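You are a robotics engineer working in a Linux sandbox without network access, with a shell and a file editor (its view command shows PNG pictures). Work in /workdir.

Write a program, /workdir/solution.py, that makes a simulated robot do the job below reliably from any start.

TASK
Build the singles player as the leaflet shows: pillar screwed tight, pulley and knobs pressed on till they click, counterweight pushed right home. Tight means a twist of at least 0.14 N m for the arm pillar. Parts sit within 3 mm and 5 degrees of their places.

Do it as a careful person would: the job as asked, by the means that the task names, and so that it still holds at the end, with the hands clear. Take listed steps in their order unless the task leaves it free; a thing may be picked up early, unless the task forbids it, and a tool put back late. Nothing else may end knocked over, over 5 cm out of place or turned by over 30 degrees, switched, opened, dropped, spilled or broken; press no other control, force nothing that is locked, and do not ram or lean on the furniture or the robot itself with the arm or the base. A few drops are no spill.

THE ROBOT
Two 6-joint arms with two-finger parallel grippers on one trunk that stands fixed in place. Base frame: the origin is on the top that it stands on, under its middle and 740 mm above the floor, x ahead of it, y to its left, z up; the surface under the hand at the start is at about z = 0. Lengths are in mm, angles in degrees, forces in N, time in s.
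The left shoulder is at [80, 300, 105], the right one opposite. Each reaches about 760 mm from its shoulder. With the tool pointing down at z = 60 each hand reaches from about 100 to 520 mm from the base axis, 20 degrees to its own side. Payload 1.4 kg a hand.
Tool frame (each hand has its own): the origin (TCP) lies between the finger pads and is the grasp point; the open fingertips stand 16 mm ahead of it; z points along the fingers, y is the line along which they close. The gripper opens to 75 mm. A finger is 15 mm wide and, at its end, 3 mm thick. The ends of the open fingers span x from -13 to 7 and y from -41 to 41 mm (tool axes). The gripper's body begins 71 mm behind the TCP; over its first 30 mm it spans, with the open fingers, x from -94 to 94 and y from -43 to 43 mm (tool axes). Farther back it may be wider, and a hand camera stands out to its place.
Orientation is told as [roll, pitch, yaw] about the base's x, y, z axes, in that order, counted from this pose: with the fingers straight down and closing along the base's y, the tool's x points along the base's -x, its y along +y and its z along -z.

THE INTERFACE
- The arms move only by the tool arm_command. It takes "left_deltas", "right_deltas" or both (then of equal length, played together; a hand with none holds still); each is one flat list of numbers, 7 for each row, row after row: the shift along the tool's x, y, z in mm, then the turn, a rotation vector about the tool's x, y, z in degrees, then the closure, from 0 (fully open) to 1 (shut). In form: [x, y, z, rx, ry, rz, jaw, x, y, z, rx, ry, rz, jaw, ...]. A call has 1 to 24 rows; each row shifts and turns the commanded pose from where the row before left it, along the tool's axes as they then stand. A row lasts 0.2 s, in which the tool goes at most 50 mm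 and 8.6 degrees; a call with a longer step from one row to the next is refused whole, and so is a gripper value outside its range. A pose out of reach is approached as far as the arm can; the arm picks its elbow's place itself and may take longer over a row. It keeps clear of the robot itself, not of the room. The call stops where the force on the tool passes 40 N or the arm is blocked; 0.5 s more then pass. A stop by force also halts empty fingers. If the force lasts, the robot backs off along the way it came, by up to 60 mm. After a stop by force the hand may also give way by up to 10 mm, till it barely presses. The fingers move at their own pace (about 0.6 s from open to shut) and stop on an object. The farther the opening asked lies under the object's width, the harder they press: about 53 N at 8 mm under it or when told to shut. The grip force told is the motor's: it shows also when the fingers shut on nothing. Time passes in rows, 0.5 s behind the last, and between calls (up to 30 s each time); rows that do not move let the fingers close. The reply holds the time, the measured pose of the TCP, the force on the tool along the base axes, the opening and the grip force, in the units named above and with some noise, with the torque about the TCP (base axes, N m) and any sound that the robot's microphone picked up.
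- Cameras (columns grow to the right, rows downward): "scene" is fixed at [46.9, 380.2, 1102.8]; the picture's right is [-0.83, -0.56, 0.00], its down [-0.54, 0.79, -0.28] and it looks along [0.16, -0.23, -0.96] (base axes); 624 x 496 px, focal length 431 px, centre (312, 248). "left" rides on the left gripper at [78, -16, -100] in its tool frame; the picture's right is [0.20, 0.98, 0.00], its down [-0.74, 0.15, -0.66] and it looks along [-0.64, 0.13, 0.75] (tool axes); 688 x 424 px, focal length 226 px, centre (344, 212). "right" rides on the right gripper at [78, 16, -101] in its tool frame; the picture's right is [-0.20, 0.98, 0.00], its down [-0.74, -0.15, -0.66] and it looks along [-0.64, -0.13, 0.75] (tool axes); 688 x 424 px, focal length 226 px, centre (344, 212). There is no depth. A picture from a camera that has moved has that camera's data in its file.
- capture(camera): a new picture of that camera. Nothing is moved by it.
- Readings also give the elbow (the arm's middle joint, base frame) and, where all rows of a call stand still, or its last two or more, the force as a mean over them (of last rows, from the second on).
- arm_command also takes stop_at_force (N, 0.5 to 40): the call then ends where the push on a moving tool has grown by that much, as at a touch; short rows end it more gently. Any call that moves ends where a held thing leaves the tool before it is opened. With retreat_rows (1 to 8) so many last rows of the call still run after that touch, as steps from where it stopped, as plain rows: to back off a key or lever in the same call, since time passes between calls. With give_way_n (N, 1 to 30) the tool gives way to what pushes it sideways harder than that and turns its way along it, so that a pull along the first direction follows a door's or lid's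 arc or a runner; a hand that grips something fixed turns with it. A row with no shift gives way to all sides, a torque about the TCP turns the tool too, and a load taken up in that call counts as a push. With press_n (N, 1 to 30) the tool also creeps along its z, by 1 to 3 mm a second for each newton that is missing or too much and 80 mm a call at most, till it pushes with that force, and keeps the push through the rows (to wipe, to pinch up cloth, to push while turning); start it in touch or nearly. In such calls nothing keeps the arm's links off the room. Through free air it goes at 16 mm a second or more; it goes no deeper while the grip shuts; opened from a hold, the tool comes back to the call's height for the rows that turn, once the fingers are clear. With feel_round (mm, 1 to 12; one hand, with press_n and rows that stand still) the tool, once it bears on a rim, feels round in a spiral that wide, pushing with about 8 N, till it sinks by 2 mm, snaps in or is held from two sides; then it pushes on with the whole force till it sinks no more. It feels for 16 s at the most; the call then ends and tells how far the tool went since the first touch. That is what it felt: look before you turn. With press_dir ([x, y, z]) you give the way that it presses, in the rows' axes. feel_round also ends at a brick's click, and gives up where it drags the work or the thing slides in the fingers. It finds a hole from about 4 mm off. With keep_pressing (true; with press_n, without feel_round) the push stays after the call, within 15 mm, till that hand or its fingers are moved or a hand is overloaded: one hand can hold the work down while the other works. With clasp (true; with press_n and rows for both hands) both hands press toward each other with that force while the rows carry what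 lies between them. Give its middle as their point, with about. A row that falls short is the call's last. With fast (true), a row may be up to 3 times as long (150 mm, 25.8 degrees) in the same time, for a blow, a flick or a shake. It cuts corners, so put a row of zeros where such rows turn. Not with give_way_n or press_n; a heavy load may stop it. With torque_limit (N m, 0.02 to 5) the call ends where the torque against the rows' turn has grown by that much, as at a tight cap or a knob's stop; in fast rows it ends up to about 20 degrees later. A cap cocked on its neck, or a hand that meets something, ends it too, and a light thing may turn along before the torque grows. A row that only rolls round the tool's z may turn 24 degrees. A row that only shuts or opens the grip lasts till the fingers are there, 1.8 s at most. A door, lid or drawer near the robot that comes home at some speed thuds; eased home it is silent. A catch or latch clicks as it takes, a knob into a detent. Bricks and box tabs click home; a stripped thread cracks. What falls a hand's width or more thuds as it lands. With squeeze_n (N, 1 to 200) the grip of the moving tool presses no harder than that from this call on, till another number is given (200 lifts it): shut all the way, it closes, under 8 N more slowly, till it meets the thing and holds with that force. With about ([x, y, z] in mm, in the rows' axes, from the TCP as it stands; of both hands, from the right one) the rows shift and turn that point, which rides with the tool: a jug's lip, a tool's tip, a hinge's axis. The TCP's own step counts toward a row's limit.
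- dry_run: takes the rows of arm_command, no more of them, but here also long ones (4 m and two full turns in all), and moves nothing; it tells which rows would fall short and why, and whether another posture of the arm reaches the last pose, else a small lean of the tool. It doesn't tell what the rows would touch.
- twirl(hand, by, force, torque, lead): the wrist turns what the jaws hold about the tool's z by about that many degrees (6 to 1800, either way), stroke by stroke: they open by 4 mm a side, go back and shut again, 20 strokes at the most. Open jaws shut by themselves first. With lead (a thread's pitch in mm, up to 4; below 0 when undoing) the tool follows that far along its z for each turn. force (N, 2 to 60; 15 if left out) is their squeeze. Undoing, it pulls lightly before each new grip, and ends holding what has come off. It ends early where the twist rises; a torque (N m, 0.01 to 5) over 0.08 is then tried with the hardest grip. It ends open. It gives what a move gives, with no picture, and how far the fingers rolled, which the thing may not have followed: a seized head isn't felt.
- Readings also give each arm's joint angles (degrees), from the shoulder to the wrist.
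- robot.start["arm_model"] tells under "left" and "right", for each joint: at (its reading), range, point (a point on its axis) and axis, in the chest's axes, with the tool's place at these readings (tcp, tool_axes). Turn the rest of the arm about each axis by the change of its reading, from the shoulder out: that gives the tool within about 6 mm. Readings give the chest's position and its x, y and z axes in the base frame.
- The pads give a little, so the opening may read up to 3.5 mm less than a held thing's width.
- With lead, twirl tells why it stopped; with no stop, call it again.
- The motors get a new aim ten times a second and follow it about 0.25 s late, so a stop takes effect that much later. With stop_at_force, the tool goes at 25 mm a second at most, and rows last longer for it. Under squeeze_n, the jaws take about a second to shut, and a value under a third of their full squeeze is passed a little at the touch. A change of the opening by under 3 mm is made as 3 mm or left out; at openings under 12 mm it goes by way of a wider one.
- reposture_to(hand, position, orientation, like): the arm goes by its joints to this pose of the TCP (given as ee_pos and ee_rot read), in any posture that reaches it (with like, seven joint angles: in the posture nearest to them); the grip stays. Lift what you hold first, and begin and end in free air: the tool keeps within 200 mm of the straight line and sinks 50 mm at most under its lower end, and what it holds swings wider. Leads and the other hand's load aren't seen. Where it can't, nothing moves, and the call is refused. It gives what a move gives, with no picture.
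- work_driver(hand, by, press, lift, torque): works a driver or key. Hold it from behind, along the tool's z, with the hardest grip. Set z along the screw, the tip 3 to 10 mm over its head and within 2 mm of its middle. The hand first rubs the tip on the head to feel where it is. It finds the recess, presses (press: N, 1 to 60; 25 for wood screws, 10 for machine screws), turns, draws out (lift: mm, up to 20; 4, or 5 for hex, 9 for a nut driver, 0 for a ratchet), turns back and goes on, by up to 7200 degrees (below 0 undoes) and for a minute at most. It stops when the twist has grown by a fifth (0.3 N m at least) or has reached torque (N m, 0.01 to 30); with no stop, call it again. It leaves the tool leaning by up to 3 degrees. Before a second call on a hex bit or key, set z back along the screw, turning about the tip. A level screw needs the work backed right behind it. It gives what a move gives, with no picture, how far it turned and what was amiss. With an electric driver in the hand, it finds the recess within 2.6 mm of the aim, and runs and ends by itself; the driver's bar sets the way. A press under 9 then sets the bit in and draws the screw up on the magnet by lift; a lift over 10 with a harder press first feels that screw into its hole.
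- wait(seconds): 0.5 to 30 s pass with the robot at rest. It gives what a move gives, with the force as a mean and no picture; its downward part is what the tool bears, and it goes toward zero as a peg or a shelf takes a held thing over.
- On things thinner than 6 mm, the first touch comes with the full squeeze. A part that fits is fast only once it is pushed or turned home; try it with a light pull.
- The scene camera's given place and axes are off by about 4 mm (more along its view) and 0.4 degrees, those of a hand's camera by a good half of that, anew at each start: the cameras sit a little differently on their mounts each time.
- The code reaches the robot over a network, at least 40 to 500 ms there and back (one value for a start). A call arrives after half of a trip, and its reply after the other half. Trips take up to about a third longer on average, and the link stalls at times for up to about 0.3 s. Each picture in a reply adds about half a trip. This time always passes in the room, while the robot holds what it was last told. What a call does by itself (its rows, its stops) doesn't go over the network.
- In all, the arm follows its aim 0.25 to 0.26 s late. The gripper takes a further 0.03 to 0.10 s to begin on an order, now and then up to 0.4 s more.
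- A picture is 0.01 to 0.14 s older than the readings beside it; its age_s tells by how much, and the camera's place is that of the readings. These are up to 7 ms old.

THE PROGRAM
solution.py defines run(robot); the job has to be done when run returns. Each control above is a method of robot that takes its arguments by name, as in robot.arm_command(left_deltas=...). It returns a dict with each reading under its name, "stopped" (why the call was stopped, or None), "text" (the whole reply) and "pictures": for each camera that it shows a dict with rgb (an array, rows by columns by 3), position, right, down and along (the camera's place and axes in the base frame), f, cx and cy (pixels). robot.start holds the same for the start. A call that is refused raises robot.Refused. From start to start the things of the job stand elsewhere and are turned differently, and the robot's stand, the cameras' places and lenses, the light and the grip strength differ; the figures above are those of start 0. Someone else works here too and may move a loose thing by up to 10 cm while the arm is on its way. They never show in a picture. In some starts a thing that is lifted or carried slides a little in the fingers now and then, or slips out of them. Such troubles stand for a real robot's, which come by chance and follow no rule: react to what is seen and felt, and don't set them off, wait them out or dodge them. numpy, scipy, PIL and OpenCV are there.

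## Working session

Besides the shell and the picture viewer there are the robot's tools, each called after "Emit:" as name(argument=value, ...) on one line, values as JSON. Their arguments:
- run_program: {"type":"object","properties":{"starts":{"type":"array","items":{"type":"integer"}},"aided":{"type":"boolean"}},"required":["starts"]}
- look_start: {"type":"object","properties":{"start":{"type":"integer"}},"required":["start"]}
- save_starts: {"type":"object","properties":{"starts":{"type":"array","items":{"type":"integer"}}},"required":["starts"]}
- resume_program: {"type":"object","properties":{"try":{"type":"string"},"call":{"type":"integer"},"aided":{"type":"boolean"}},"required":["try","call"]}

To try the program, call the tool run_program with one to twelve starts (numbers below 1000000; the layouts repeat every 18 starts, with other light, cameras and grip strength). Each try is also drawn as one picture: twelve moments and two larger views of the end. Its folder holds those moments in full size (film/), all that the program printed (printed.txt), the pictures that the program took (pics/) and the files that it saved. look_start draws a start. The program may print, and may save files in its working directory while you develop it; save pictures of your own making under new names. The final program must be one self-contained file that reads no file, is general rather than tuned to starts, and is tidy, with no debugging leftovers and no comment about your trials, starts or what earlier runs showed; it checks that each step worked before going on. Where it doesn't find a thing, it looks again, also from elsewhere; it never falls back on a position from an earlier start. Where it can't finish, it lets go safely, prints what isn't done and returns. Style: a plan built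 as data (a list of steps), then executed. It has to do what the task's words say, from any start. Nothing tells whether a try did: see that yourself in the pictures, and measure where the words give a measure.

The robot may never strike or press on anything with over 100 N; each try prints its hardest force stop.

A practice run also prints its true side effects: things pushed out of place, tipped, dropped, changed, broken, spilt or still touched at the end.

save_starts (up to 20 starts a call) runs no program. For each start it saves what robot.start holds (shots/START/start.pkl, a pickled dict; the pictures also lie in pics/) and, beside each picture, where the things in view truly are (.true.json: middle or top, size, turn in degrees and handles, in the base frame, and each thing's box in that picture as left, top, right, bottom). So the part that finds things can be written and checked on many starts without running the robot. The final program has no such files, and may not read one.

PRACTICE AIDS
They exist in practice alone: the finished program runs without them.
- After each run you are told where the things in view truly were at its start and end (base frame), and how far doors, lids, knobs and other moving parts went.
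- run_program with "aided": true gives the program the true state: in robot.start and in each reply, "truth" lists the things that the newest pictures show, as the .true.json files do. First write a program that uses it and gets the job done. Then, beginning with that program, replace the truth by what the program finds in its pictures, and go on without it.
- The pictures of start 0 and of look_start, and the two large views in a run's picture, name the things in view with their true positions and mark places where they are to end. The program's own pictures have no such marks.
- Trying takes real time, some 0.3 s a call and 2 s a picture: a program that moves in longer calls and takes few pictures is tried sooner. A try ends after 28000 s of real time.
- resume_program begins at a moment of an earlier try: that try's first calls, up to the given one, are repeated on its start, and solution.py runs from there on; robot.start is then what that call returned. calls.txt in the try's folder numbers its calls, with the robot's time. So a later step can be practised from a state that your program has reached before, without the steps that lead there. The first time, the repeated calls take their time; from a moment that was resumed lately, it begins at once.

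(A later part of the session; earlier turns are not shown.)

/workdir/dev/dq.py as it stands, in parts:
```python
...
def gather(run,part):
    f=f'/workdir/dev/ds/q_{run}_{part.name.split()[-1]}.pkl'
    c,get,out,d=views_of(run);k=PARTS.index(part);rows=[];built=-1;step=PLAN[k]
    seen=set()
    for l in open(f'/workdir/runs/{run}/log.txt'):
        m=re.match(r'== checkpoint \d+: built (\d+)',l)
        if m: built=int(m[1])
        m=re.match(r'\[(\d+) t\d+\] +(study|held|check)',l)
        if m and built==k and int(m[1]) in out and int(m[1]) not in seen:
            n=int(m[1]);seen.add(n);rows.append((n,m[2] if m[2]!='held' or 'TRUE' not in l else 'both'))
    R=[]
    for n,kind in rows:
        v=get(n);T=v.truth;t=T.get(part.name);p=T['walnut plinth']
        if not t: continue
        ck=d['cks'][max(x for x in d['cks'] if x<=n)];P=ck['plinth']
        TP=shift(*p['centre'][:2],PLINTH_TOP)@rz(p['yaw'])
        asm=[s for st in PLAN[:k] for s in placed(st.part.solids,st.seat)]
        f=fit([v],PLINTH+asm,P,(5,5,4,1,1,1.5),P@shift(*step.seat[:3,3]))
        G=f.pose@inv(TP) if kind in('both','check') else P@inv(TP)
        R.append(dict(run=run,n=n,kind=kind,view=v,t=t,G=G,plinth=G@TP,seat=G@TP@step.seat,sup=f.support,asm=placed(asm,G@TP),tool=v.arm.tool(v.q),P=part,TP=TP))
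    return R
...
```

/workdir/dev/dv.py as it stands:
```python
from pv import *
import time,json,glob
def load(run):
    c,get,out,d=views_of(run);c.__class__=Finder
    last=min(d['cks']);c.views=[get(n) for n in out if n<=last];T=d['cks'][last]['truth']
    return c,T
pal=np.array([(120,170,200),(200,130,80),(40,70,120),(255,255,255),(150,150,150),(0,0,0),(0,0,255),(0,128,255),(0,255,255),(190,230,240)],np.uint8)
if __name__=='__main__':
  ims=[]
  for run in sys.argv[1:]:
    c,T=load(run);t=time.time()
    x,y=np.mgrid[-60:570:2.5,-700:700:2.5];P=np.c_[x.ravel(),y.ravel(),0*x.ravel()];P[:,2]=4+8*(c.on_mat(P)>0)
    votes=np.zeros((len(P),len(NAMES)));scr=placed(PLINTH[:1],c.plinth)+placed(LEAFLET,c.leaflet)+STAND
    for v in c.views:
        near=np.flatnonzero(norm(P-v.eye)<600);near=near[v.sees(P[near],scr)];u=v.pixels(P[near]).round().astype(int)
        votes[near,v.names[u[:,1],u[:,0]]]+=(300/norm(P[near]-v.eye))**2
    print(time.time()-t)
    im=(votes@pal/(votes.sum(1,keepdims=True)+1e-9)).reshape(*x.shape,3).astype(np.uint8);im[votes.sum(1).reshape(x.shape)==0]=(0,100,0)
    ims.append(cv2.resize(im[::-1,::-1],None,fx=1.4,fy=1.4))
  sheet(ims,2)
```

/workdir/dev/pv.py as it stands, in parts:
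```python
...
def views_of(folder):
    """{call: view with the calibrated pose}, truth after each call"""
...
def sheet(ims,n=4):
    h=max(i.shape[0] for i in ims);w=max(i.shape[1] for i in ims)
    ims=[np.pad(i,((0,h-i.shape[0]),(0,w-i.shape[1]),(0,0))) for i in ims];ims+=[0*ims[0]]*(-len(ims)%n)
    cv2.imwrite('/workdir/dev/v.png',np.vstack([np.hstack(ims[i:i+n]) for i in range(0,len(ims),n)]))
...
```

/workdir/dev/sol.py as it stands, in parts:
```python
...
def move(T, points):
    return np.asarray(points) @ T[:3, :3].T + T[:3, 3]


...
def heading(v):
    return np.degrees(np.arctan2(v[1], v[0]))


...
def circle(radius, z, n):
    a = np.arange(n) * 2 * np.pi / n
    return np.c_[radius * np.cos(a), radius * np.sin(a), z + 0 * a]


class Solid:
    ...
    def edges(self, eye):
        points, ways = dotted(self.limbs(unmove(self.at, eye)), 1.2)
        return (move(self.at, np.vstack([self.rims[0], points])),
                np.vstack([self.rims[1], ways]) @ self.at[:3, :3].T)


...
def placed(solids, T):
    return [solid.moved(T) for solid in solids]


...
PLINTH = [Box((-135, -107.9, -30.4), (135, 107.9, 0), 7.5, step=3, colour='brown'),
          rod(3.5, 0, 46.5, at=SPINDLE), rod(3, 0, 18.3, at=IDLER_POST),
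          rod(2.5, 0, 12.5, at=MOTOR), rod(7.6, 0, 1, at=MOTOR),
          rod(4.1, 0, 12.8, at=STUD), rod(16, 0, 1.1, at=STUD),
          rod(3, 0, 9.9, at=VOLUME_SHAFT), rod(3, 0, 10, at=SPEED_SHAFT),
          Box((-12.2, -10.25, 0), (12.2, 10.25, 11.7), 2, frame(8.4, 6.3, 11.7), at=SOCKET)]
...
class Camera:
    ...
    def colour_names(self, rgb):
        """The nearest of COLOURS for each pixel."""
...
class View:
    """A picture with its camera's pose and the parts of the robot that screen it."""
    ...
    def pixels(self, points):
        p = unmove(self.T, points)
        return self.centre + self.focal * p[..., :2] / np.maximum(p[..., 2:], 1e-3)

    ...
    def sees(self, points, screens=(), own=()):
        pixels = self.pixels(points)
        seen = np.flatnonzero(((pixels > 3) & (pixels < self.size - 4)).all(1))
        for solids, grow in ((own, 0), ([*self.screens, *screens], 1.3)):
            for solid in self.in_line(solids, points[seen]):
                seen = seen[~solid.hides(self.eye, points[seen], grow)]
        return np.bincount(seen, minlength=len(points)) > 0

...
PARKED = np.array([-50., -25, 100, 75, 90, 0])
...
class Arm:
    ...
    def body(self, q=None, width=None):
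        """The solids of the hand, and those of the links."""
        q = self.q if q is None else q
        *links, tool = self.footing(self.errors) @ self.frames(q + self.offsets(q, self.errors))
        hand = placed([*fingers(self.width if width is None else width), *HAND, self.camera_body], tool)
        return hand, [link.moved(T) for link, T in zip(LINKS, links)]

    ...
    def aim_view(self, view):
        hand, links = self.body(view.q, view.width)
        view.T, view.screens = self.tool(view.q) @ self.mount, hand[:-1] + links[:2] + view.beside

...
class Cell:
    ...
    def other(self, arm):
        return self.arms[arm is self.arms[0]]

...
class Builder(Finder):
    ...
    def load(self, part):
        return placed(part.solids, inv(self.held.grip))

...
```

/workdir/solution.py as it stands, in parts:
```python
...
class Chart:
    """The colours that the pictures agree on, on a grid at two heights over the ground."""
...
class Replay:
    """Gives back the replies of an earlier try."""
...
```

```bash
cd /workdir; f() { grep -v -E "head pan, tilt: \[[0-9., -]*\]$" runs/020_start$1/log.txt | awk "/checkpoint.*built $2\$/{f=1} /checkpoint.*built $(($2+1))\$/{f=0} f" | cut -c1-260; }; echo == 44; f 44 4 | head -14; echo == 42 hub; f 42 1 | head -12; echo == 40 hub;  f 40 1 | head -12; echo == 37; f 37 6 | head -12; for s in 36 37 38 40 41 42 43 44 45; do grep checkpoint runs/020_start$s/log.txt | awk '{printf "%s ", $3}'; grep -m1 -o " t[0-9]*\] plan" runs/020_start$s/log.txt; tail -2 runs/020_start$s/printed.txt | cut -c1-100 | tail -1; done
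```

```text
== 44
== checkpoint 290: built 4
[290 t477] plan spoked platter right final cost [0.3 0.3] q [ 49.  54.  49.  54. 107.  34.] [ 12. -23. 134.  42.  98.  14.]
[292 t484] study platter merit [0.68 0.56] change [-4.   0.4  0.   0.   0.  -0.2] at [435. 105.  13.] 0  TRUE [437.0, 101.0, 13.0] yaw -170.0 tilt 0
[298 t492] grasp right lean 30 width -0.4 miss [ 0.5 -0.8  0.7 -0.4 -0.1  0.1]
[300 t494]   held sup 0.61 900 slid [-0.8 -0.2  0.3  0.2 -0.3 -0.2] 
   [301] arm_command : stopped in row 13 (right hand): the held thing left the tool; the commanded pose is now the measured one | STOPPED stopped in row 13 (right hand): the held thing left the tool; the commanded pose is now th
[301 t498] TROUBLE spoked platter the right arm was stopped on its way
[315 t540] find spoked platter 4 0.38 [434. -89.  24.] 8  TRUE [431.0, -90.0, 45.0] yaw -169.0 tilt 22
[351 t648] find spoked platter 14 0.28 [ 410. -117.   51.] 0  TRUE [431.0, -90.0, 45.0] yaw -169.0 tilt 22
[390 t768] find spoked platter 14 0.43 [ 440. -100.   13.] 0  TRUE [431.0, -90.0, 45.0] yaw -169.0 tilt 22
[426 t868] find spoked platter 14 0.42 [432. -92.  13.] 0  TRUE [431.0, -90.0, 45.0] yaw -169.0 tilt 22
[426 t868] find tone arm 14 0.76 [ 489. -340.   19.] 0  TRUE [474.0, -290.0, 19.0] yaw -174.0 tilt 0
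[426 t868] find singles adapter 14 0.84 [ 215. -519.   15.] 0  TRUE [211.0, -520.0, 15.0] yaw 134.0 tilt 0
[426 t868] find volume knob 14 0.79 [ 253. -635.   17.] 0  TRUE [248.0, -634.0, 17.0] yaw -179.0 tilt 0
== 42 hub
== checkpoint 131: built 1
[142 t318] plan platter hub left final cost [0.1 0. ] q [ 39. -33. 152.  57.  96.  40.] [45. 25. 84. 64. 91.  3.]
[145 t325] study hub merit [0.84 0.76] change [1.3 1.2 0.  0.  0.  0. ] at [136. 223.   5.] 0  TRUE [135.0, 222.0, 10.0] yaw -28.0 tilt 0
   [146] arm_command : left hand out of reach, approached as far as the arm can: row 1 (row 1: the arm would meet the robot's body; short by 6.0 mm and 1.0 degrees)
[147 t326] TROUBLE platter hub the left arm was stopped
[164 t329] plan platter hub left final cost [0.1 0.1] q [ 33. -24. 149.  57.  91.  33.] [ 52.  24.  87.  70.  91. -80.]
[167 t332] study hub merit [0.84 0.77] change [-0.4 -0.5  0.   0.   0.   0. ] at [135. 223.   5.] 0  TRUE [135.0, 222.0, 10.0] yaw -28.0 tilt 0
[170 t337] grasp left lean 0 width -1.0 miss [-0.3  0.8  0.1 -0.2  0.3  0.1]
[172 t339]   held sup 0.73 461 slid [ 0.   0.3 -0.7  0.   0.   0. ] 
[176 t347]   held sup 0.68 461 slid [ 0.1  0.3 -0.7  0.   0.   0. ]  TRUE rel[-1.7  1.3 47. ] yaw -161.0 tilt 1
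[176 t347]   seat sup [0.85] [-0.5 -1.  -0.4  0.2  0.  -0.2]
    [178] creep 41.0 True short 41.6 lateral [0.5 0.6 0. ] rot [ 0.5 -0.4 -0.3]
== 40 hub
== checkpoint 159: built 1
[171 t338] plan platter hub left final cost [0.1 0. ] q [-51. -31. 150.  54.  96.  36.] [22. 16. 98. 58. 90. -4.]
[175 t351] study hub merit [0.77 0.67] change [-0.3  2.4  0.   0.   0.   0. ] at [148. 389.   5.] 0  TRUE [148.0, 386.0, 10.0] yaw 161.0 tilt 0
[177 t354] TROUBLE platter hub the left arm was stopped
[220 t357] plan platter hub left final cost [0.1 0.1] q [-31. -25. 149.  55.  91. -48.] [ 15.  14. 100.  64.  91.  78.]
[224 t378] study hub merit [0.78 0.67] change [ 1.8 -1.5  0.   0.   0.   0. ] at [150. 387.   5.] 0  TRUE [148.0, 386.0, 10.0] yaw 161.0 tilt 0
[229 t386] grasp left lean 0 width -1.5 miss [-1.4  0.9  0.  -0.2  0.3 -0.2]
[231 t388]   held sup 0.68 461 slid [ 0.5  0.6 -0.3  0.   0.   0. ] 
[235 t396]   held sup 0.59 461 slid [ 0.7  0.5 -0.5  0.   0.   0. ]  TRUE rel[ 0.4 -0.1 44. ] yaw -118.0 tilt 1
[235 t396]   seat sup [0.75] [ 0.9 -0.8 -0.7 -0.3 -0.5  0.2]
    [237] creep 41.0 True short 41.5 lateral [-0.1  0.8  0. ] rot [-0.6 -0.1  0.2]
[238 t399]   held sup 0.65 461 slid [ 0.7  0.5 -0.5  0.   0.   0. ]  TRUE rel[ 0.3 -1.1 41. ] yaw -119.0 tilt 1
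== 37
== checkpoint 292: built 6
[394 t480] plan arm pillar right to [149. -11.  13.] cost [0.4 0.3] q [ 43.  54.  48.  63. 116.  59.] [ 77.  -2. 131.  24. 104.  28.]
[398 t503] study pillar merit [0.9  0.87] change [ 0.   0.8 -2.  -0.2  0.   0. ] at [480.  26.  21.] 90  TRUE [491.0, 22.0, 21.0] yaw 170.0 tilt 90
[402 t508] grasp right lean 30 width -1.6 miss [ 1.2 -2.   0.5  0.2  0.2 -0.4]
[404 t510]   held sup 0.9 167 slid [-1.  -0.5 -0.7  0.   0.   0. ] 
[407 t514]   held sup 0.88 166 slid [-1.  -0.4  0.3  0.   0.   0. ] 
    [411] push 3 short -0.2 miss [ 1.   0.1  0.   0.1  0.3 -0.2] f [-1. -3.  6.] 
[415 t523] study pillar merit [0.74 0.83] change [ 0.   1.6  1.  -0.2  0.   0. ] at [161.  -1.  13.] 90  TRUE [167.0, 8.0, 13.0] yaw -45.0 tilt 90
[435 t523] plan arm pillar left to [160.   0.   4.] cost [0.9 3.6] q [ 47.  12. 128.  38.  57.  94.] [ 65. -11. 146.   2.  70. -17.]
[439 t537] study pillar merit [0.85 0.78] change [ 0.  -3.1 -3.7  0.   0.   0. ] at [156.  -1.  13.] 90  TRUE [167.0, 8.0, 13.0] yaw -45.0 tilt 90
[441 t540] TROUBLE arm pillar the fingers have come down on something
[456 t542] plan arm pillar left final cost [0.4 1.8] q [ 59.   6. 125.  37.  51. -71.] [-30.  30. 103.  52.  36.  83.]
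84: 149: 182: 215: 247: 270: 340: 450:  t224] plan
calls 3710 pictures 108 wall 4185 cpu 147 sim 1317.3
80: 140: 170: 200: 238: 263: 292: 563:  t222] plan
calls 1709 pictures 131 wall 4930 cpu 156 sim 1470.0
84: 171: 244: 276: 308: 334: 386: 766: 834: 993:  t269] plan
calls 1030 pictures 118 wall 5165 cpu 108 sim 1666.2
78: 159: 253: 283: 312: 335: 383: 1186: 1212:  t219] plan
calls 2006 pictures 384 wall 8060 cpu 537 sim 4070.2
88: 133: 212: 250: 290: 316: 356: 471: 509: 849:  t261] plan
calls 888 pictures 129 wall 5867 cpu 99 sim 1509.0
83: 131: 197: 238: 278: 299: 337: 540:  t226] plan
calls 2789 pictures 155 wall 5854 cpu 168 sim 1845.0
83: 139: 168: 237: 274: 293: 340: 451: 480:  t225] plan
calls 1009 pictures 143 wall 7450 cpu 118 sim 1742.2
83: 146: 201: 238: 290:  t227] plan
calls 960 pictures 297 wall 4302 cpu 491 sim 2615.6
122: 178: 217: 261: 315: 344: 381:  t371] plan
calls 452 pictures 98 wall 1874 cpu 251 sim 853.6
```

```bash
cd /workdir; for d in runs/01[2-9]*; do echo "$d $(grep -h '^calls' $d/printed.txt)"; done | tail -32; grep -l "left the tool" runs/*/log.txt runs/*/printed.txt; echo; head -24 runs/020_start45/log.txt | cut -c1-170
```

```text
runs/012_start1 calls 42 pictures 16 wall 166 cpu 21 sim 132.6
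runs/012_start2 calls 134 pictures 35 wall 397 cpu 28 sim 234.2
runs/013_start2 calls 16 pictures 0 wall 160 cpu 4 sim 115.4
runs/014_start1 calls 506 pictures 75 wall 1721 cpu 45 sim 764.7
runs/014_start2 calls 309 pictures 49 wall 784 cpu 30 sim 385.6
runs/015_start18 calls 76 pictures 30 wall 319 cpu 28 sim 207.0
runs/015_start19 calls 78 pictures 30 wall 316 cpu 27 sim 204.7
runs/015_start20 calls 3 pictures 1 wall 20 cpu 1 sim 10.4
runs/015_start21 calls 77 pictures 30 wall 333 cpu 28 sim 212.8
runs/015_start22 calls 75 pictures 30 wall 321 cpu 29 sim 219.1
runs/015_start23 calls 71 pictures 30 wall 329 cpu 31 sim 214.6
runs/015_start24 calls 77 pictures 30 wall 329 cpu 30 sim 212.9
runs/015_start25 calls 77 pictures 30 wall 342 cpu 30 sim 226.9
runs/015_start26 calls 75 pictures 30 wall 325 cpu 29 sim 213.3
runs/016_start18 calls 268 pictures 78 wall 884 cpu 42 sim 467.0
runs/016_start20 calls 412 pictures 93 wall 1300 cpu 50 sim 657.1
runs/016_start23 calls 80 pictures 20 wall 243 cpu 33 sim 165.8
runs/016_start25 calls 75 pictures 20 wall 230 cpu 33 sim 154.2
runs/017_start27 calls 150 pictures 38 wall 642 cpu 67 sim 336.3
runs/017_start28 calls 103 pictures 33 wall 448 cpu 50 sim 268.3
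runs/017_start29 calls 359 pictures 50 wall 1067 cpu 76 sim 581.8
runs/017_start30 calls 102 pictures 33 wall 487 cpu 58 sim 289.6
runs/017_start31 calls 525 pictures 98 wall 2222 cpu 85 sim 901.3
runs/017_start32 calls 864 pictures 124 wall 3712 cpu 129 sim 1370.5
runs/017_start33 calls 96 pictures 33 wall 460 cpu 63 sim 258.9
runs/017_start34 calls 164 pictures 37 wall 710 cpu 92 sim 372.5
runs/017_start35 calls 102 pictures 33 wall 475 cpu 54 sim 281.1
runs/018_start3 
runs/019_start3 
runs/020_start40/log.txt
runs/020_start44/log.txt

[85 t236] find spoked platter 32 0.89 [471. 402.  13.] 0  TRUE [471.0, 402.0, 13.0] yaw 73.0 tilt 0
[85 t236] find tone arm 32 0.32 [382. -69.  19.] 0  TRUE [404.0, -150.0, 19.0] yaw 93.0 tilt 0
[85 t236] find platter hub 32 0.73 [255. 328.  13.] 0  TRUE [255.0, 328.0, 18.0] yaw -90.0 tilt 0
[85 t236] find singles adapter 32 0.9 [186.  57.  11.] 13  TRUE [185.0, 57.0, 11.0] yaw 42.0 tilt 15
[85 t236] find idler wheel 32 0.77 [110. -40.   9.] 0  TRUE [111.0, -39.0, 9.0] yaw -125.0 tilt 0
[85 t236] find brass bearing 32 0.87 [217. 247.  13.] 0  TRUE [217.0, 247.0, 13.0] yaw -176.0 tilt 0
[85 t236] find volume knob 32 0.35 [ 384. -359.   14.] 90  TRUE [294.0, -285.0, 17.0] yaw -94.0 tilt 0
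[85 t236] find speed knob 32 0.92 [ 428. -339.   17.] 0  TRUE [429.0, -339.0, 17.0] yaw 0.0 tilt 0
[85 t236] find motor pulley 32 0.86 [188. 415.   8.] 0  TRUE [188.0, 414.0, 8.0] yaw -9.0 tilt 0
[85 t236] find arm rest 32 0.48 [ 444. -268.   28.] 0  TRUE [450.0, -285.0, 32.0] yaw -90.0 tilt 0
[85 t236] find counterweight 32 0.55 [ 470. -262.   20.] 90  TRUE [355.0, -215.0, 23.0] yaw -90.0 tilt 90
[85 t236] find arm pillar 32 0.6 [ 293. -286.   23.] 0  TRUE [470.0, -240.0, 21.0] yaw 102.0 tilt 90
[122 t371] find tone arm 14 0.36 [456. 122.  19.] 180  TRUE [404.0, -150.0, 19.0] yaw 93.0 tilt 0
[122 t371] find volume knob 14 0.41 [-44.  42.  14.] 90  TRUE [294.0, -285.0, 17.0] yaw -94.0 tilt 0
[122 t371] find arm rest 14 0.45 [ 537. -155.    6.] 90  TRUE [450.0, -285.0, 32.0] yaw -90.0 tilt 0
[122 t371] find counterweight 14 0.48 [ 356. -216.   23.] 90  TRUE [355.0, -215.0, 23.0] yaw -90.0 tilt 90
gauge [0.22 0.86 0.   0.   0.   0.09] [-0.8 -0.1  0.3  2.1 -2.5  6.2  0.4  0.2  0.6 10.7  8.1 -2.   0.6 -0.5] [ 0.  -0.1  0.7 -1.8  0.4  0.4  0.5  0.1  0.3 -3.6 -0.7  1.7
== checkpoint 122: built 0
[130 t371] plan brass bearing left final cost [0. 0.] q [ 20. -20. 142.  48.  94.  13.] [37. 19. 94. 57. 93.  0.]
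[135 t413] study bearing merit [0.89 0.86] change [0.8 0.4 0.  0.  0.  0. ] at [218. 247.  13.] 0  TRUE [217.0, 247.0, 13.0] yaw -176.0 tilt 0
[138 t418] grasp left lean 8 width -1.9 miss [ 1.1 -1.1  0.2  0.2  0.2  0.4]
[140 t420]   held sup 0.88 205 slid [0.3 0.1 0.  0.  0.  0. ] 
[143 t424]   held sup 0.81 206 slid [ 0.6  0.2 -0.4  0.   0.   0. ]  TRUE rel[ 0.1  0.9 58. ] yaw 154.0 tilt 0
[143 t424]   seat sup [0.84] [ 0.3 -0.7 -1.8 -0.3 -0.1 -0.1]grep: runs/018_start3/printed.txt: No such file or directory
```

```bash
cd /workdir/dev; cat dt.py dc.py; ls ../runs/020_start45/pics | head -50 | tr '\n' ' '
```

```text
from dv import *
def judge(part,X,t,c):
    P=dots_of(part.solids);m=move(X,(P.min(0)+P.max(0))/2);tilt=angle_between(X[:3,2],UP)
    if part.two_faced: tilt=min(tilt,180-tilt)
    e=norm(m-t['centre']);dy=0
    if part.folds: dy=(heading(X[:,0])-t['yaw']+180/part.folds)%(360/part.folds)-180/part.folds
    return e,tilt-t['tilt'],dy
if __name__=='__main__':
  for run in sys.argv[1:]:
    c,T=load(run);t=time.time();R={};c.loose={};c.survey=lambda *a:[];o=[]
    p=T['walnut plinth'];G=shift(*p['centre'][:2],PLINTH_TOP)@rz(p['yaw'])@inv(c.plinth)
    f0=c.find
    def find(p,*a): r=f0(p,*a);R.setdefault(p,r);return r
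    c.find=find
    try: c.seek(PARTS,known=c.views)
    except Exception as e: o.append(repr(e))
    for p in SEARCH_ORDER:
        if p not in c.loose or p.name not in T: o.append(p.name.split()[-1]+' NONE');continue
        e,dt,dy=judge(p,G@R[p].pose,T[p.name],c)
        bad=e>8 or abs(dt)>8 or abs(dy)>4
        o.append(f"{p.name.split()[-1][:4]} {R[p][0]*100:.0f}"+(f' !e{e:.0f} t{dt:.0f} y{dy:.0f}!' if bad else ''))
    print(run[-2:],*o,round(time.time()-t),flush=True)
from dv import *
import pickle
out=[]
for run in sys.argv[1:]:
    c,T=load('015_start'+run);t=T['walnut plinth'];G=c.plinth@inv(shift(*t['centre'][:2],PLINTH_TOP)@rz(t['yaw']))
    c.loose={p:G@true_pose(p,T[p.name],c) for p in PARTS}
    for p,X in c.loose.items():
        if not(3<T[p.name]['tilt']<60 or p is WEIGHT): c.loose[p]=c.laid(p,X,p.middle(X))
    things=c.things();S=c.open_spots();S[:,2]-=10;S=S[np.min([s.gap(S) for s in things],axis=0)>12]
    groups={'table':(S[(c.on_mat(S)<-12)&(S[:,0]>-30)],things),'blue':(S[c.on_mat(S)>12],things),'brown':(move(c.plinth,[(x,y,0) for x in range(-120,121,20) for y in range(-95,96,19)]),things[1:])}
    for p,X in c.loose.items():
        s=p.solids[1 if p in(PLATTER,TONE_ARM) else 0].moved(X);P=s.centre+np.random.default_rng(0).uniform(-1,1,(6000,3))*s.radius;P=P[s.gap(P)<-2.5][:60]
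        groups[p.name]=(P,c.things(p))
    for k,v in enumerate(c.views):
        d={}
        for n,(P,scr) in groups.items():
            P=P[norm(P-v.eye)<520]
            if len(P): 
                P=P[v.sees(P,scr)];u=v.pixels(P).round().astype(int)
                if len(P)>=8: d[n]=cv2.GaussianBlur(v.rgb,(0,0),.6)[u[:,1],u[:,0]]
        out.append((run,v.arm.name,k,d,v.rgb.mean()))
pickle.dump(out,open('/tmp/colours.pkl','wb'))
000_left.json 000_left.png 000_right.json 000_right.png 000_scene.json 000_scene.png 005_left.json 005_left.png 008_right.json 008_right.png 010_left.json 010_left.png 013_right.json 013_right.png 015_left.json 015_left.png 018_right.json 018_right.png 019_scene.json 019_scene.png 023_left.json 023_left.png 027_left.json 027_left.png 030_left.json 030_left.png 033_left.json 033_left.png 035_left.json 035_left.png 038_left.json 038_left.png 044_right.json 044_right.png 047_right.json 047_right.png 051_right.json 051_right.png 054_right.json 054_right.png 056_right.json 056_right.png 059_right.json 059_right.png 065_left.json 065_left.png 067_left.json 067_left.png 071_left.json 071_left.png 
```

```bash
cd /workdir/dev; cat dv.py; cat > pz.py <<'E'
"""replays the preparation of a try (with the solution it ran with) and stores its pictures"""
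import sys,os,pickle,importlib.util
os.makedirs('/tmp/ds',exist_ok=True);os.makedirs('/workdir/dev/prep',exist_ok=True)
class Done(BaseException): pass
for run in sys.argv[1:]:
    os.chdir('/tmp/ds')
    spec=importlib.util.spec_from_file_location('solx',f'/workdir/runs/{run}/solution.py');S=importlib.util.module_from_spec(spec);sys.modules['solx']=S;spec.loader.exec_module(S)
    S.say=lambda *a,**k:None;S.print=lambda *a,**k:None
    R=S.Replay('/workdir/runs/'+run)
    def chart(self,c,views,spots):
        pickle.dump(dict(views=[dict(arm=v.arm.name,q=v.q,width=v.width,rgb=v.rgb,f=v.focal,centre=v.centre,beside=[(s.at) for s in v.beside]) for v in views],n=len(c.views),arms=[(a.errors,a.mount) for a in c.arms],plinth=c.plinth,mat=c.mat,leaflet=c.leaflet,truth=c.robot.truth),open(f'/workdir/dev/prep/{run}.pkl','wb'));raise Done
    S.Chart.__init__=chart
    try: S.run(R)
    except BaseException as e: print(run,'ended',repr(e)[:80],R.i,len(R.log))
E
time python3 pz.py 020_start45
```

```text
from pv import *
import time,json,glob
def load(run):
    c,get,out,d=views_of(run);c.__class__=Finder
    last=min(d['cks']);c.views=[get(n) for n in out if n<=last];T=d['cks'][last]['truth']
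    return c,T
pal=np.array([(120,170,200),(200,130,80),(40,70,120),(255,255,255),(150,150,150),(0,0,0),(0,0,255),(0,128,255),(0,255,255),(190,230,240)],np.uint8)
if __name__=='__main__':
  ims=[]
  for run in sys.argv[1:]:
    c,T=load(run);t=time.time()
    x,y=np.mgrid[-60:570:2.5,-700:700:2.5];P=np.c_[x.ravel(),y.ravel(),0*x.ravel()];P[:,2]=4+8*(c.on_mat(P)>0)
    votes=np.zeros((len(P),len(NAMES)));scr=placed(PLINTH[:1],c.plinth)+placed(LEAFLET,c.leaflet)+STAND
    for v in c.views:
        near=np.flatnonzero(norm(P-v.eye)<600);near=near[v.sees(P[near],scr)];u=v.pixels(P[near]).round().astype(int)
        votes[near,v.names[u[:,1],u[:,0]]]+=(300/norm(P[near]-v.eye))**2
    print(time.time()-t)
    im=(votes@pal/(votes.sum(1,keepdims=True)+1e-9)).reshape(*x.shape,3).astype(np.uint8);im[votes.sum(1).reshape(x.shape)==0]=(0,100,0)
    ims.append(cv2.resize(im[::-1,::-1],None,fx=1.4,fy=1.4))
  sheet(ims,2)
020_start45 ended Done() 85 452
real	0m29.852s
user	0m28.615s
sys	0m0.507s
```

```bash
cd /workdir/dev; cat > pl.py <<'E'
from pv import *
import pickle,glob,time
pal=np.array([(120,170,200),(200,130,80),(40,70,120),(255,255,255),(150,150,150),(0,0,0),(0,0,255),(0,128,255),(0,255,255),(190,230,240)],np.uint8)
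def prep(run):
    d=pickle.load(open(f'/workdir/dev/prep/{run}.pkl','rb'))
    class F: start=pickle.load(open('/workdir/shots/0/start.pkl','rb'));Refused=Exception
    c=Builder(F);c.plinth,c.mat,c.leaflet=d['plinth'],d['mat'],d['leaflet']
    for a,(e,m) in zip(c.arms,d['arms']): a.errors,a.mount=e,m
    for r in d['views']:
        arm=c.arms[r['arm']=='right']
        v=View(dict(rgb=r['rgb'],position=[0,0,0],right=[1,0,0],down=[0,1,0],along=[0,0,1],f=r['f'],cx=r['centre'][0]+.5,cy=r['centre'][1]+.5),arm.camera.colour_names(r['rgb']))
        hand,links=c.other(arm).body(PARKED);v.beside=[]
        for s,at in zip(hand+links,r['beside']): s=copy.copy(s);s.at=at;s.centre=move(at,s.middle);v.beside.append(s)
        v.arm,v.q,v.width=arm,r['q'],r['width'];arm.aim_view(v);c.views.append(v)
    return c,d['truth']
if __name__=='__main__':
    c,T=prep(sys.argv[1]);ims=[]
    for k in map(int,sys.argv[2:]):
        v=c.views[k];ims+=[v.rgb[...,::-1],pal[v.names]]
    print([v.arm.name[0] for v in c.views],[np.median(np.vstack(a.camera.blues),axis=0) for a in c.arms])
    sheet(ims,2)
E
python3 pl.py 020_start45 3 13 27; (nohup python3 pz.py 020_start36 020_start37 020_start38 020_start40 020_start41 020_start42 020_start43 020_start44 017_start{27..35} > /tmp/a.txt 2>&1 &)
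```

```text
['l', 'r', 'l', 'r', 'l', 'r', 'l', 'l', 'l', 'l', 'l', 'l', 'r', 'r', 'r', 'r', 'r', 'r', 'l', 'l', 'l', 'l', 'l', 'l', 'l', 'r', 'r', 'r', 'r', 'r', 'r', 'r'] [array([-0.13,  0.16,  4.67]), array([-0.07,  0.06,  4.75])]
```

View /workdir/dev/v.png

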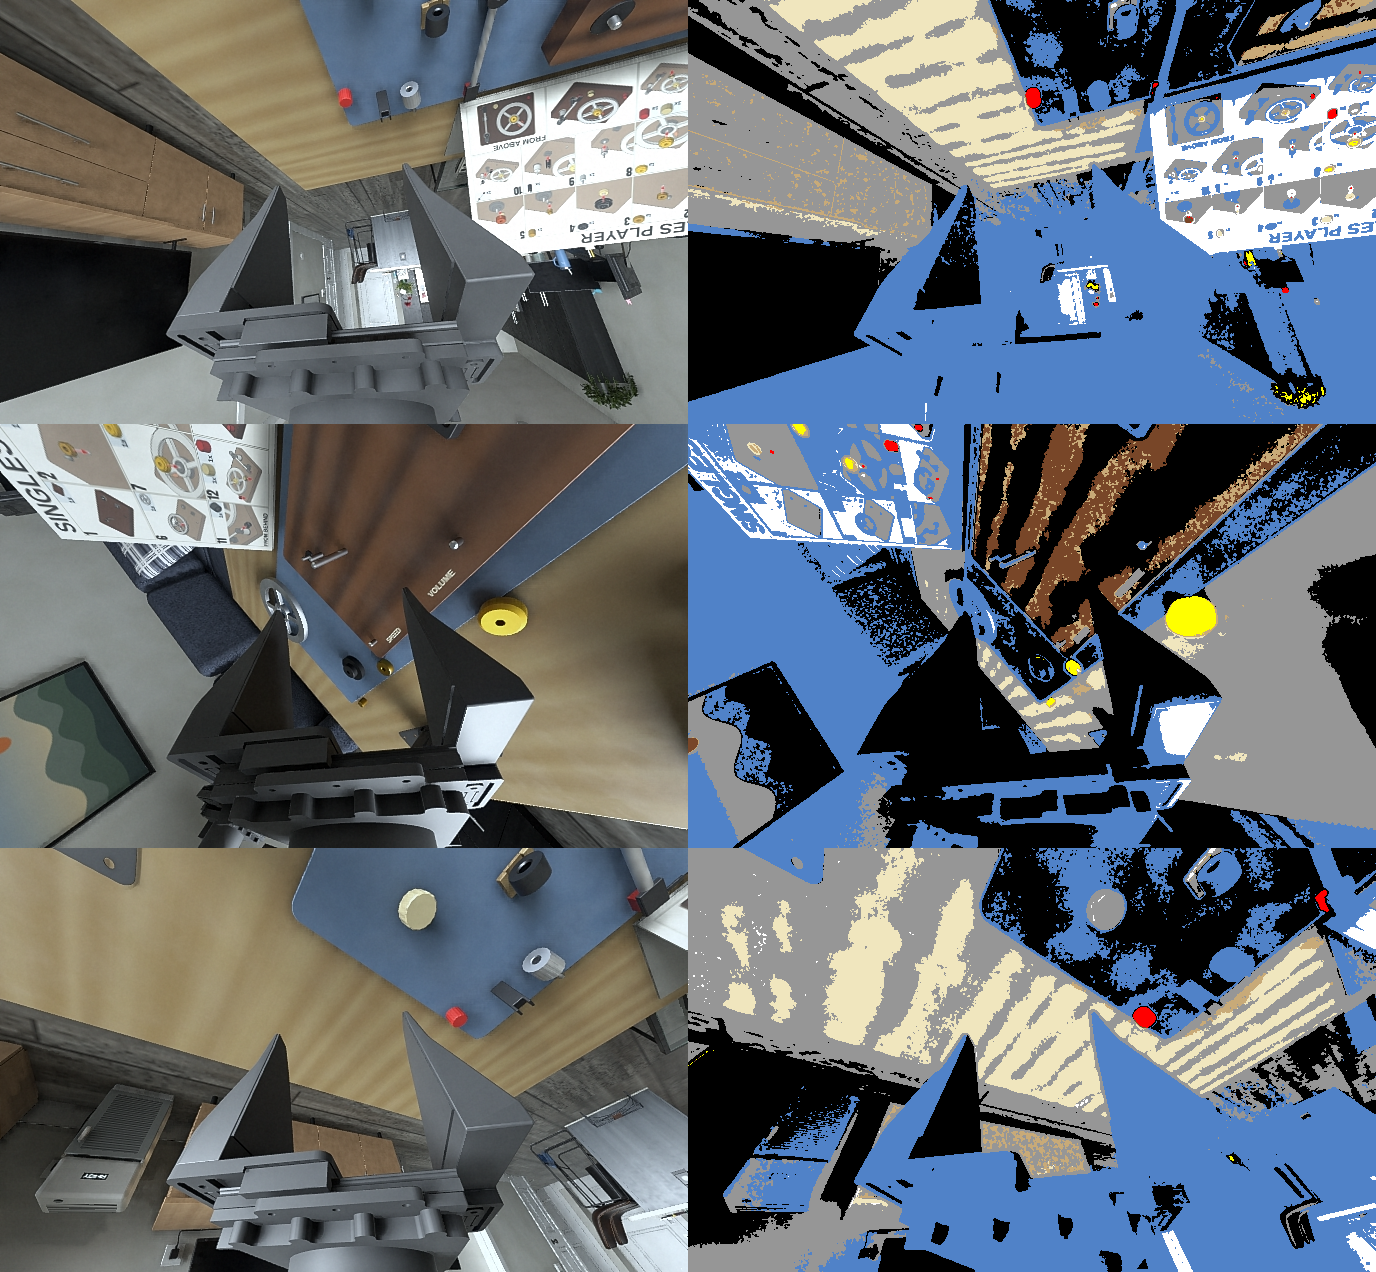

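```bash
cd /workdir/dev; cat > r1.py <<'E'
from pl import *
c,get,out,d=views_of('020_start40');ims=[]
for n in (802,1060):
    v=get(n);im=v.rgb[...,::-1].copy()
    if n==1060:
        so=placed(PLINTH,c.plinth);P=np.vstack([s.edges(v.eye)[0] for s in so]);P=P[v.sees(P,(),so)]
        for x,y in v.pixels(P): cv2.circle(im,(int(round(x)),int(round(y))),1,(0,255,0),-1)
    ims+=[im,pal[v.names]]
c,get,out,d=views_of('020_start44')
for n in [n for n in out if 301<n<316][:2]: ims.append(get(n).rgb[...,::-1])
sheet(ims,2)
E
python3 r1.py; grep -v -E "head pan, tilt: \[[0-9., -]*\]$" ../runs/020_start40/log.txt | grep -A12 "^\[1056 " | cut -c1-250; grep "left the tool" ../runs/020_start40/log.txt | cut -c1-100
```

```text
[1056 t1210] enter 2.7 of 10.8
[1060 t1214]   seat sup [0.31 0.29 0.25 0.29 0.36 0.34 0.31] GONE
[1060 t1214] check pillar merit 0.0 GONE fast False  TRUE rel[-0.6  0.6  4. ] yaw -94.0 tilt 0 plinth [369.0, 141.0] -84.0
[1060 t1214] TROUBLE arm pillar the plinth is not where it was
[1082 t1287]   seat sup [0.76] [-1.7  1.1  0.2 -0.2  0.2  0.3]
[1082 t1287] check pillar merit [0.7  0.75] [ 0.  -0.4  4.5  0.1 -0.4  0. ] fast False  TRUE rel[-0.6  0.6  4. ] yaw -94.0 tilt 0 plinth [369.0, 141.0] -84.0
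[1084 t1291]   seat sup [0.73] [-3.9  2.4 -0.3 -0.1 -0.1  0.8]
[1084 t1291] check pillar merit [0.72 0.75] [-0.2  0.   3.5 -0.5  0.   0. ] fast False  TRUE rel[-0.6  0.6  4. ] yaw -94.0 tilt 0 plinth [369.0, 141.0] -84.0
[1095 t1312] stroke 100 15 0.1 -> 100.0 False
[1105 t1332] stroke 100 15 0.1 -> 100.0 False
[1111 t1346] stroke 100 15 0.1 -> 100.0 False
[1116 t1359] stroke 100 15 0.1 -> 100.0 False
[1122 t1375] stroke 100 15 0.1 -> 100.0 False
   [1345] arm_command : head pan, tilt: [18.6, 61.9] | stopped in row 5 (left hand): the held thing 
```

View /workdir/dev/v.png

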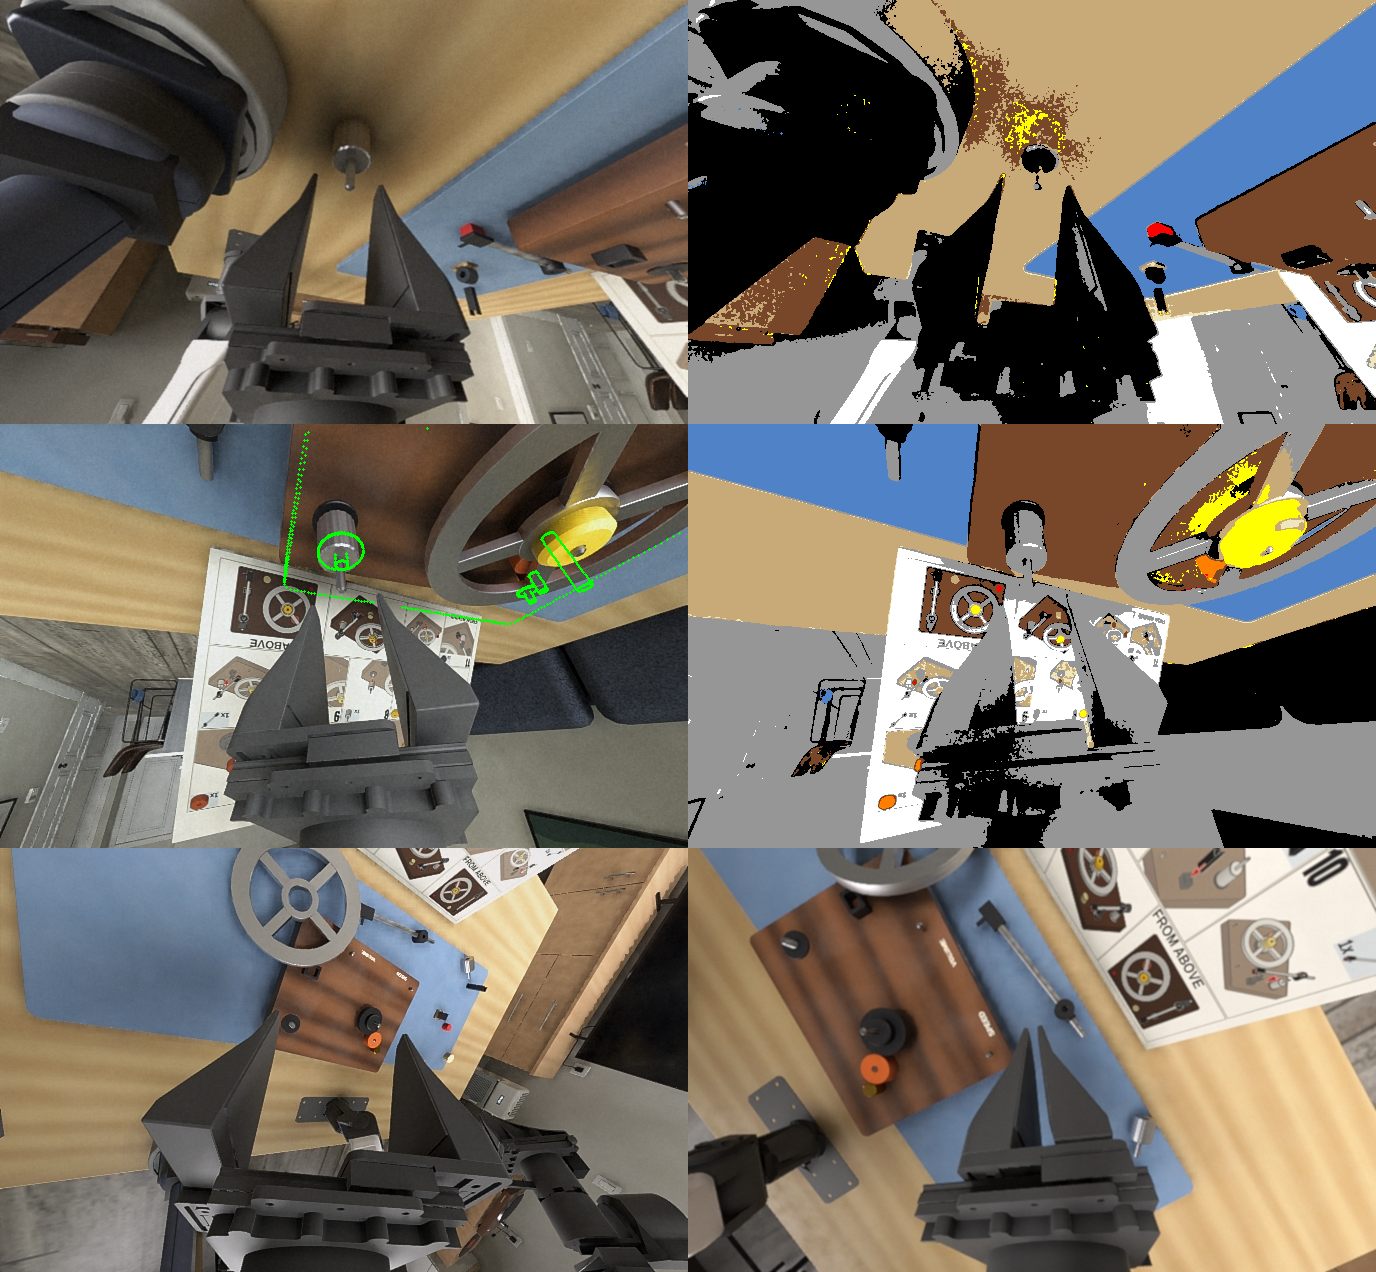

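```bash
cd /workdir/dev; cat > tr.py <<'E'
import sys,pickle,numpy as np
run,a,b,arm=sys.argv[1],int(sys.argv[2]),int(sys.argv[3]),sys.argv[4]
d=pickle.load(open(f'/workdir/runs/{run}/data.pkl','rb'))
for i,(n,k,r,p) in enumerate(d['log']):
    i+=1+d['n0']
    if a<=i<=b and 't' in r:
        T={t['name']:t for t in r.get('truth') or []};pl=T.get('walnut plinth')
        print(i,n,{x:y for x,y in k.items() if 'deltas' not in x and x not in('press_dir','position','orientation')},len(k.get(arm+'_deltas',[]))//7,r['t'],r[arm+'_ee_pos'],r[arm+'_ee_rot'],r[arm+'_force'],r[arm+'_width'],pl and (pl['centre'][:2],pl['yaw']),*[(T[x]['centre'],T[x]['yaw'],T[x]['tilt']) for x in T if len(sys.argv)>5 and sys.argv[5] in x],(r['stopped'] or '')[:60])
E
python3 tr.py 020_start40 1046 1060 right; grep -E "^ +\[105[0-9]\]" ../runs/020_start40/log.txt | grep -v -E ": head pan, tilt: \[[0-9., -]*\]$" | cut -c1-330
```

```text
1046 arm_command {} 1 1180.7 [442.1, 38.3, 86.5] [0.0, -19.6, 36.6] [-5.4, -3.4, -2.1] 24.7 ([369.0, 141.0], -84.0) 
1047 arm_command {} 1 1181.8 [441.8, 39.1, 85.9] [0.0, -19.6, 36.7] [-5.5, -4.8, -3.0] 24.7 ([369.0, 141.0], -84.0) 
1049 arm_command {} 1 1183.6 [441.8, 39.0, 86.3] [0.2, -19.6, 36.1] [-0.4, -0.6, -0.5] 24.7 ([369.0, 141.0], -84.0) 
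1050 arm_command {} 1 1184.6 [440.8, 39.0, 86.2] [0.4, -19.4, 36.4] [0.5, 0.3, 0.1] 24.7 ([369.0, 141.0], -84.0) 
1051 arm_command {} 1 1185.6 [440.7, 39.1, 86.1] [0.4, -19.4, 36.4] [1.2, -0.3, 0.1] 24.7 ([369.0, 141.0], -84.0) 
1052 arm_command {} 2 1186.9 [440.7, 39.0, 86.1] [0.4, -19.4, 36.4] [0.9, 1.3, -0.3] 24.7 ([369.0, 141.0], -84.0) 
1053 arm_command {'press_n': 8, 'feel_round': 9} 3 1205.7 [441.5, 40.0, 71.1] [0.2, -21.1, 36.2] [-3.9, -3.3, 15.2] 24.7 ([369.0, 141.0], -84.0) 
1054 reposture_to {'hand': 'right'} 0 1206.8 [440.5, 40.7, 72.6] [0.1, -21.2, 36.4] [-2.5, -0.6, 0.3] 24.7 ([369.0, 141.0], -84.0) 
1055 arm_command {} 3 1208.2 [441.2, 40.4, 72.9] [0.1, -20.3, 36.4] [-2.8, -2.8, 0.1] 24.7 ([369.0, 141.0], -84.0) 
1056 arm_command {} 3 1209.7 [441.2, 39.8, 72.0] [0.2, -19.9, 36.4] [-7.4, -5.6, 4.1] 24.7 ([369.0, 141.0], -84.0) 
1057 arm_command {} 2 1210.9 [441.1, 40.1, 72.8] [0.1, -20.1, 36.4] [-4.2, -2.9, 1.2] 24.7 ([369.0, 141.0], -84.0) 
1058 arm_command {} 1 1212.1 [441.1, 40.0, 72.9] [0.1, -20.1, 36.4] [-3.9, -1.4, 0.2] 37.6 ([369.0, 141.0], -84.0) 
1059 arm_command {} 5 1213.9 [438.8, 39.2, 106.9] [-0.1, -18.6, 36.7] [-2.6, -2.4, -1.1] 37.6 ([369.0, 141.0], -84.0) 
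    [1051] creep 8.3 False short 15.9 lateral [-0.1  0.1  0. ] rot [0.  0.4 0.2]
   [1053] arm_command press_n=8 feel_round=9 : the right tool went since the first touch: [0.5, 0.5, -0.6] | head pan, tilt: [18.6, 61.9]
    [1056] push 4 short 2.7 miss [-1.5  0.4 -1.5  0.2 -0.1  0.2] f [-7. -6.  4.] 
```

```bash
cd /workdir/dev; cat > r1.py <<'E'
import pickle,numpy as np
from pl import *
d=pickle.load(open('/workdir/runs/020_start40/data.pkl','rb'))
for i in (1047,1059,1060):
    n,k,r,p=d['log'][i];print(i+1,n,{a:b for a,b in r.items() if a!='truth' and a!='text' and 'left' not in a},p)
for n,ck in d['cks'].items(): print(n,ck['plinth'][:3,3],heading(ck['plinth'][:,0]),ck['truth']['walnut plinth']['centre'])
c,get,out,d=views_of('020_start40');ims=[]
for n in (1048,1060):
    v=get(n);im=v.rgb[...,::-1].copy();print(v.T)
    so=placed(PLINTH,d['cks'][383]['plinth']);P=np.vstack([s.edges(v.eye)[0] for s in so]);P=P[v.sees(P,(),so)]
    for x,y in v.pixels(P): cv2.circle(im,(int(round(x)),int(round(y))),1,(0,255,0),-1)
    ims+=[im]
sheet(ims,2)
E
python3 r1.py; grep -E "^10(4[6-9]|5[0-9]|6[01])\b" ../runs/020_start40/calls.txt | cut -c1-200
```

```text
1048 capture {'stopped': None, 'taken': ''} {'right': {'position': array([345.5, -12. , 154.3]), 'right': array([-0.43,  0.9 ,  0.07]), 'down': array([0.47, 0.16, 0.87]), 'along': array([ 0.77,  0.41, -0.49]), 'f': 225.6, 'cx': 344.0, 'cy': 212.0, 'age_s': 0.112}}
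1060 capture {'stopped': None, 'taken': ''} {'right': {'position': array([345.1, -10.5, 180.8]), 'right': array([-0.43,  0.9 ,  0.07]), 'down': array([0.47, 0.16, 0.87]), 'along': array([ 0.77,  0.41, -0.49]), 'f': 225.6, 'cx': 344.0, 'cy': 212.0, 'age_s': 0.116}}
1061 arm_command {'stopped': None, 't': 1216.8, 'right_ee_pos': [439.4, 39.3, 102.6], 'right_ee_rot': [-0.1, -18.5, 36.7], 'right_force': [-1.2, -1.9, -1.4], 'right_mean force': [1.49, 1.43, 0.05], 'right_torque': [0.01, 0.0, -0.04], 'right_width': 43.7, 'right_grasp_force': 0.0, 'right_joint angles': [41.9, 57.1, 0.0, 24.2, 80.2, 91.8, 5.0], 'right_elbow': [240.0, -138.9, 247.9], "right joints allow a turn about the tool's z of": [110.0, -120.0], 'chest position': [0.1, -0.1, 104.9], 'chest axes': [[1.0, 0.0, 0.0], [0.0, 1.0, 0.0], [0.0, 0.0, 1.0]], 'head pan, tilt': [18.6, 61.9]} {}
78 [369.93 141.48  46.  ] -83.78841522850634 [369.0, 141.0, 51.0]
159 [369.93 141.48  46.  ] -83.78841522850634 [369.0, 141.0, 51.0]
253 [369.93 141.48  46.  ] -83.78841522850634 [369.0, 141.0, 51.0]
283 [369.93 141.48  46.  ] -83.78841522850634 [369.0, 141.0, 51.0]
312 [369.93 141.48  46.  ] -83.78841522850634 [369.0, 141.0, 51.0]
335 [369.93 141.48  46.  ] -83.78841522850634 [369.0, 141.0, 51.0]
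383 [369.93 141.48  46.  ] -83.78841522850634 [369.0, 141.0, 51.0]
1186 [370.   142.92  46.  ] -83.3224306801829 [369.0, 141.0, 51.0]
1212 [370.   142.92  46.  ] -83.3224306801829 [369.0, 141.0, 51.0]
[[ -0.43   0.44   0.79 340.26]
 [  0.9    0.14   0.41  -7.2 ]
 [  0.07   0.89  -0.45 151.8 ]
 [  0.     0.     0.     1.  ]]
[[ -0.42   0.45   0.79 338.1 ]
 [  0.9    0.15   0.4   -6.02]
 [  0.07   0.88  -0.47 174.4 ]
 [  0.     0.     0.     1.  ]]
1046 1180.7 s arm_command
1047 1181.8 s arm_command
1048 1182.1 s capture
1049 1183.6 s arm_command
1050 1184.6 s arm_command
1051 1185.6 s arm_command
1052 1186.9 s arm_command
1053 1205.7 s arm_command
1054 1206.8 s reposture_to
1055 1208.2 s arm_command
1056 1209.7 s arm_command
1057 1210.9 s arm_command
1058 1212.1 s arm_command
1059 1213.9 s arm_command
1060 1214.2 s capture
1061 1216.8 s arm_command
```

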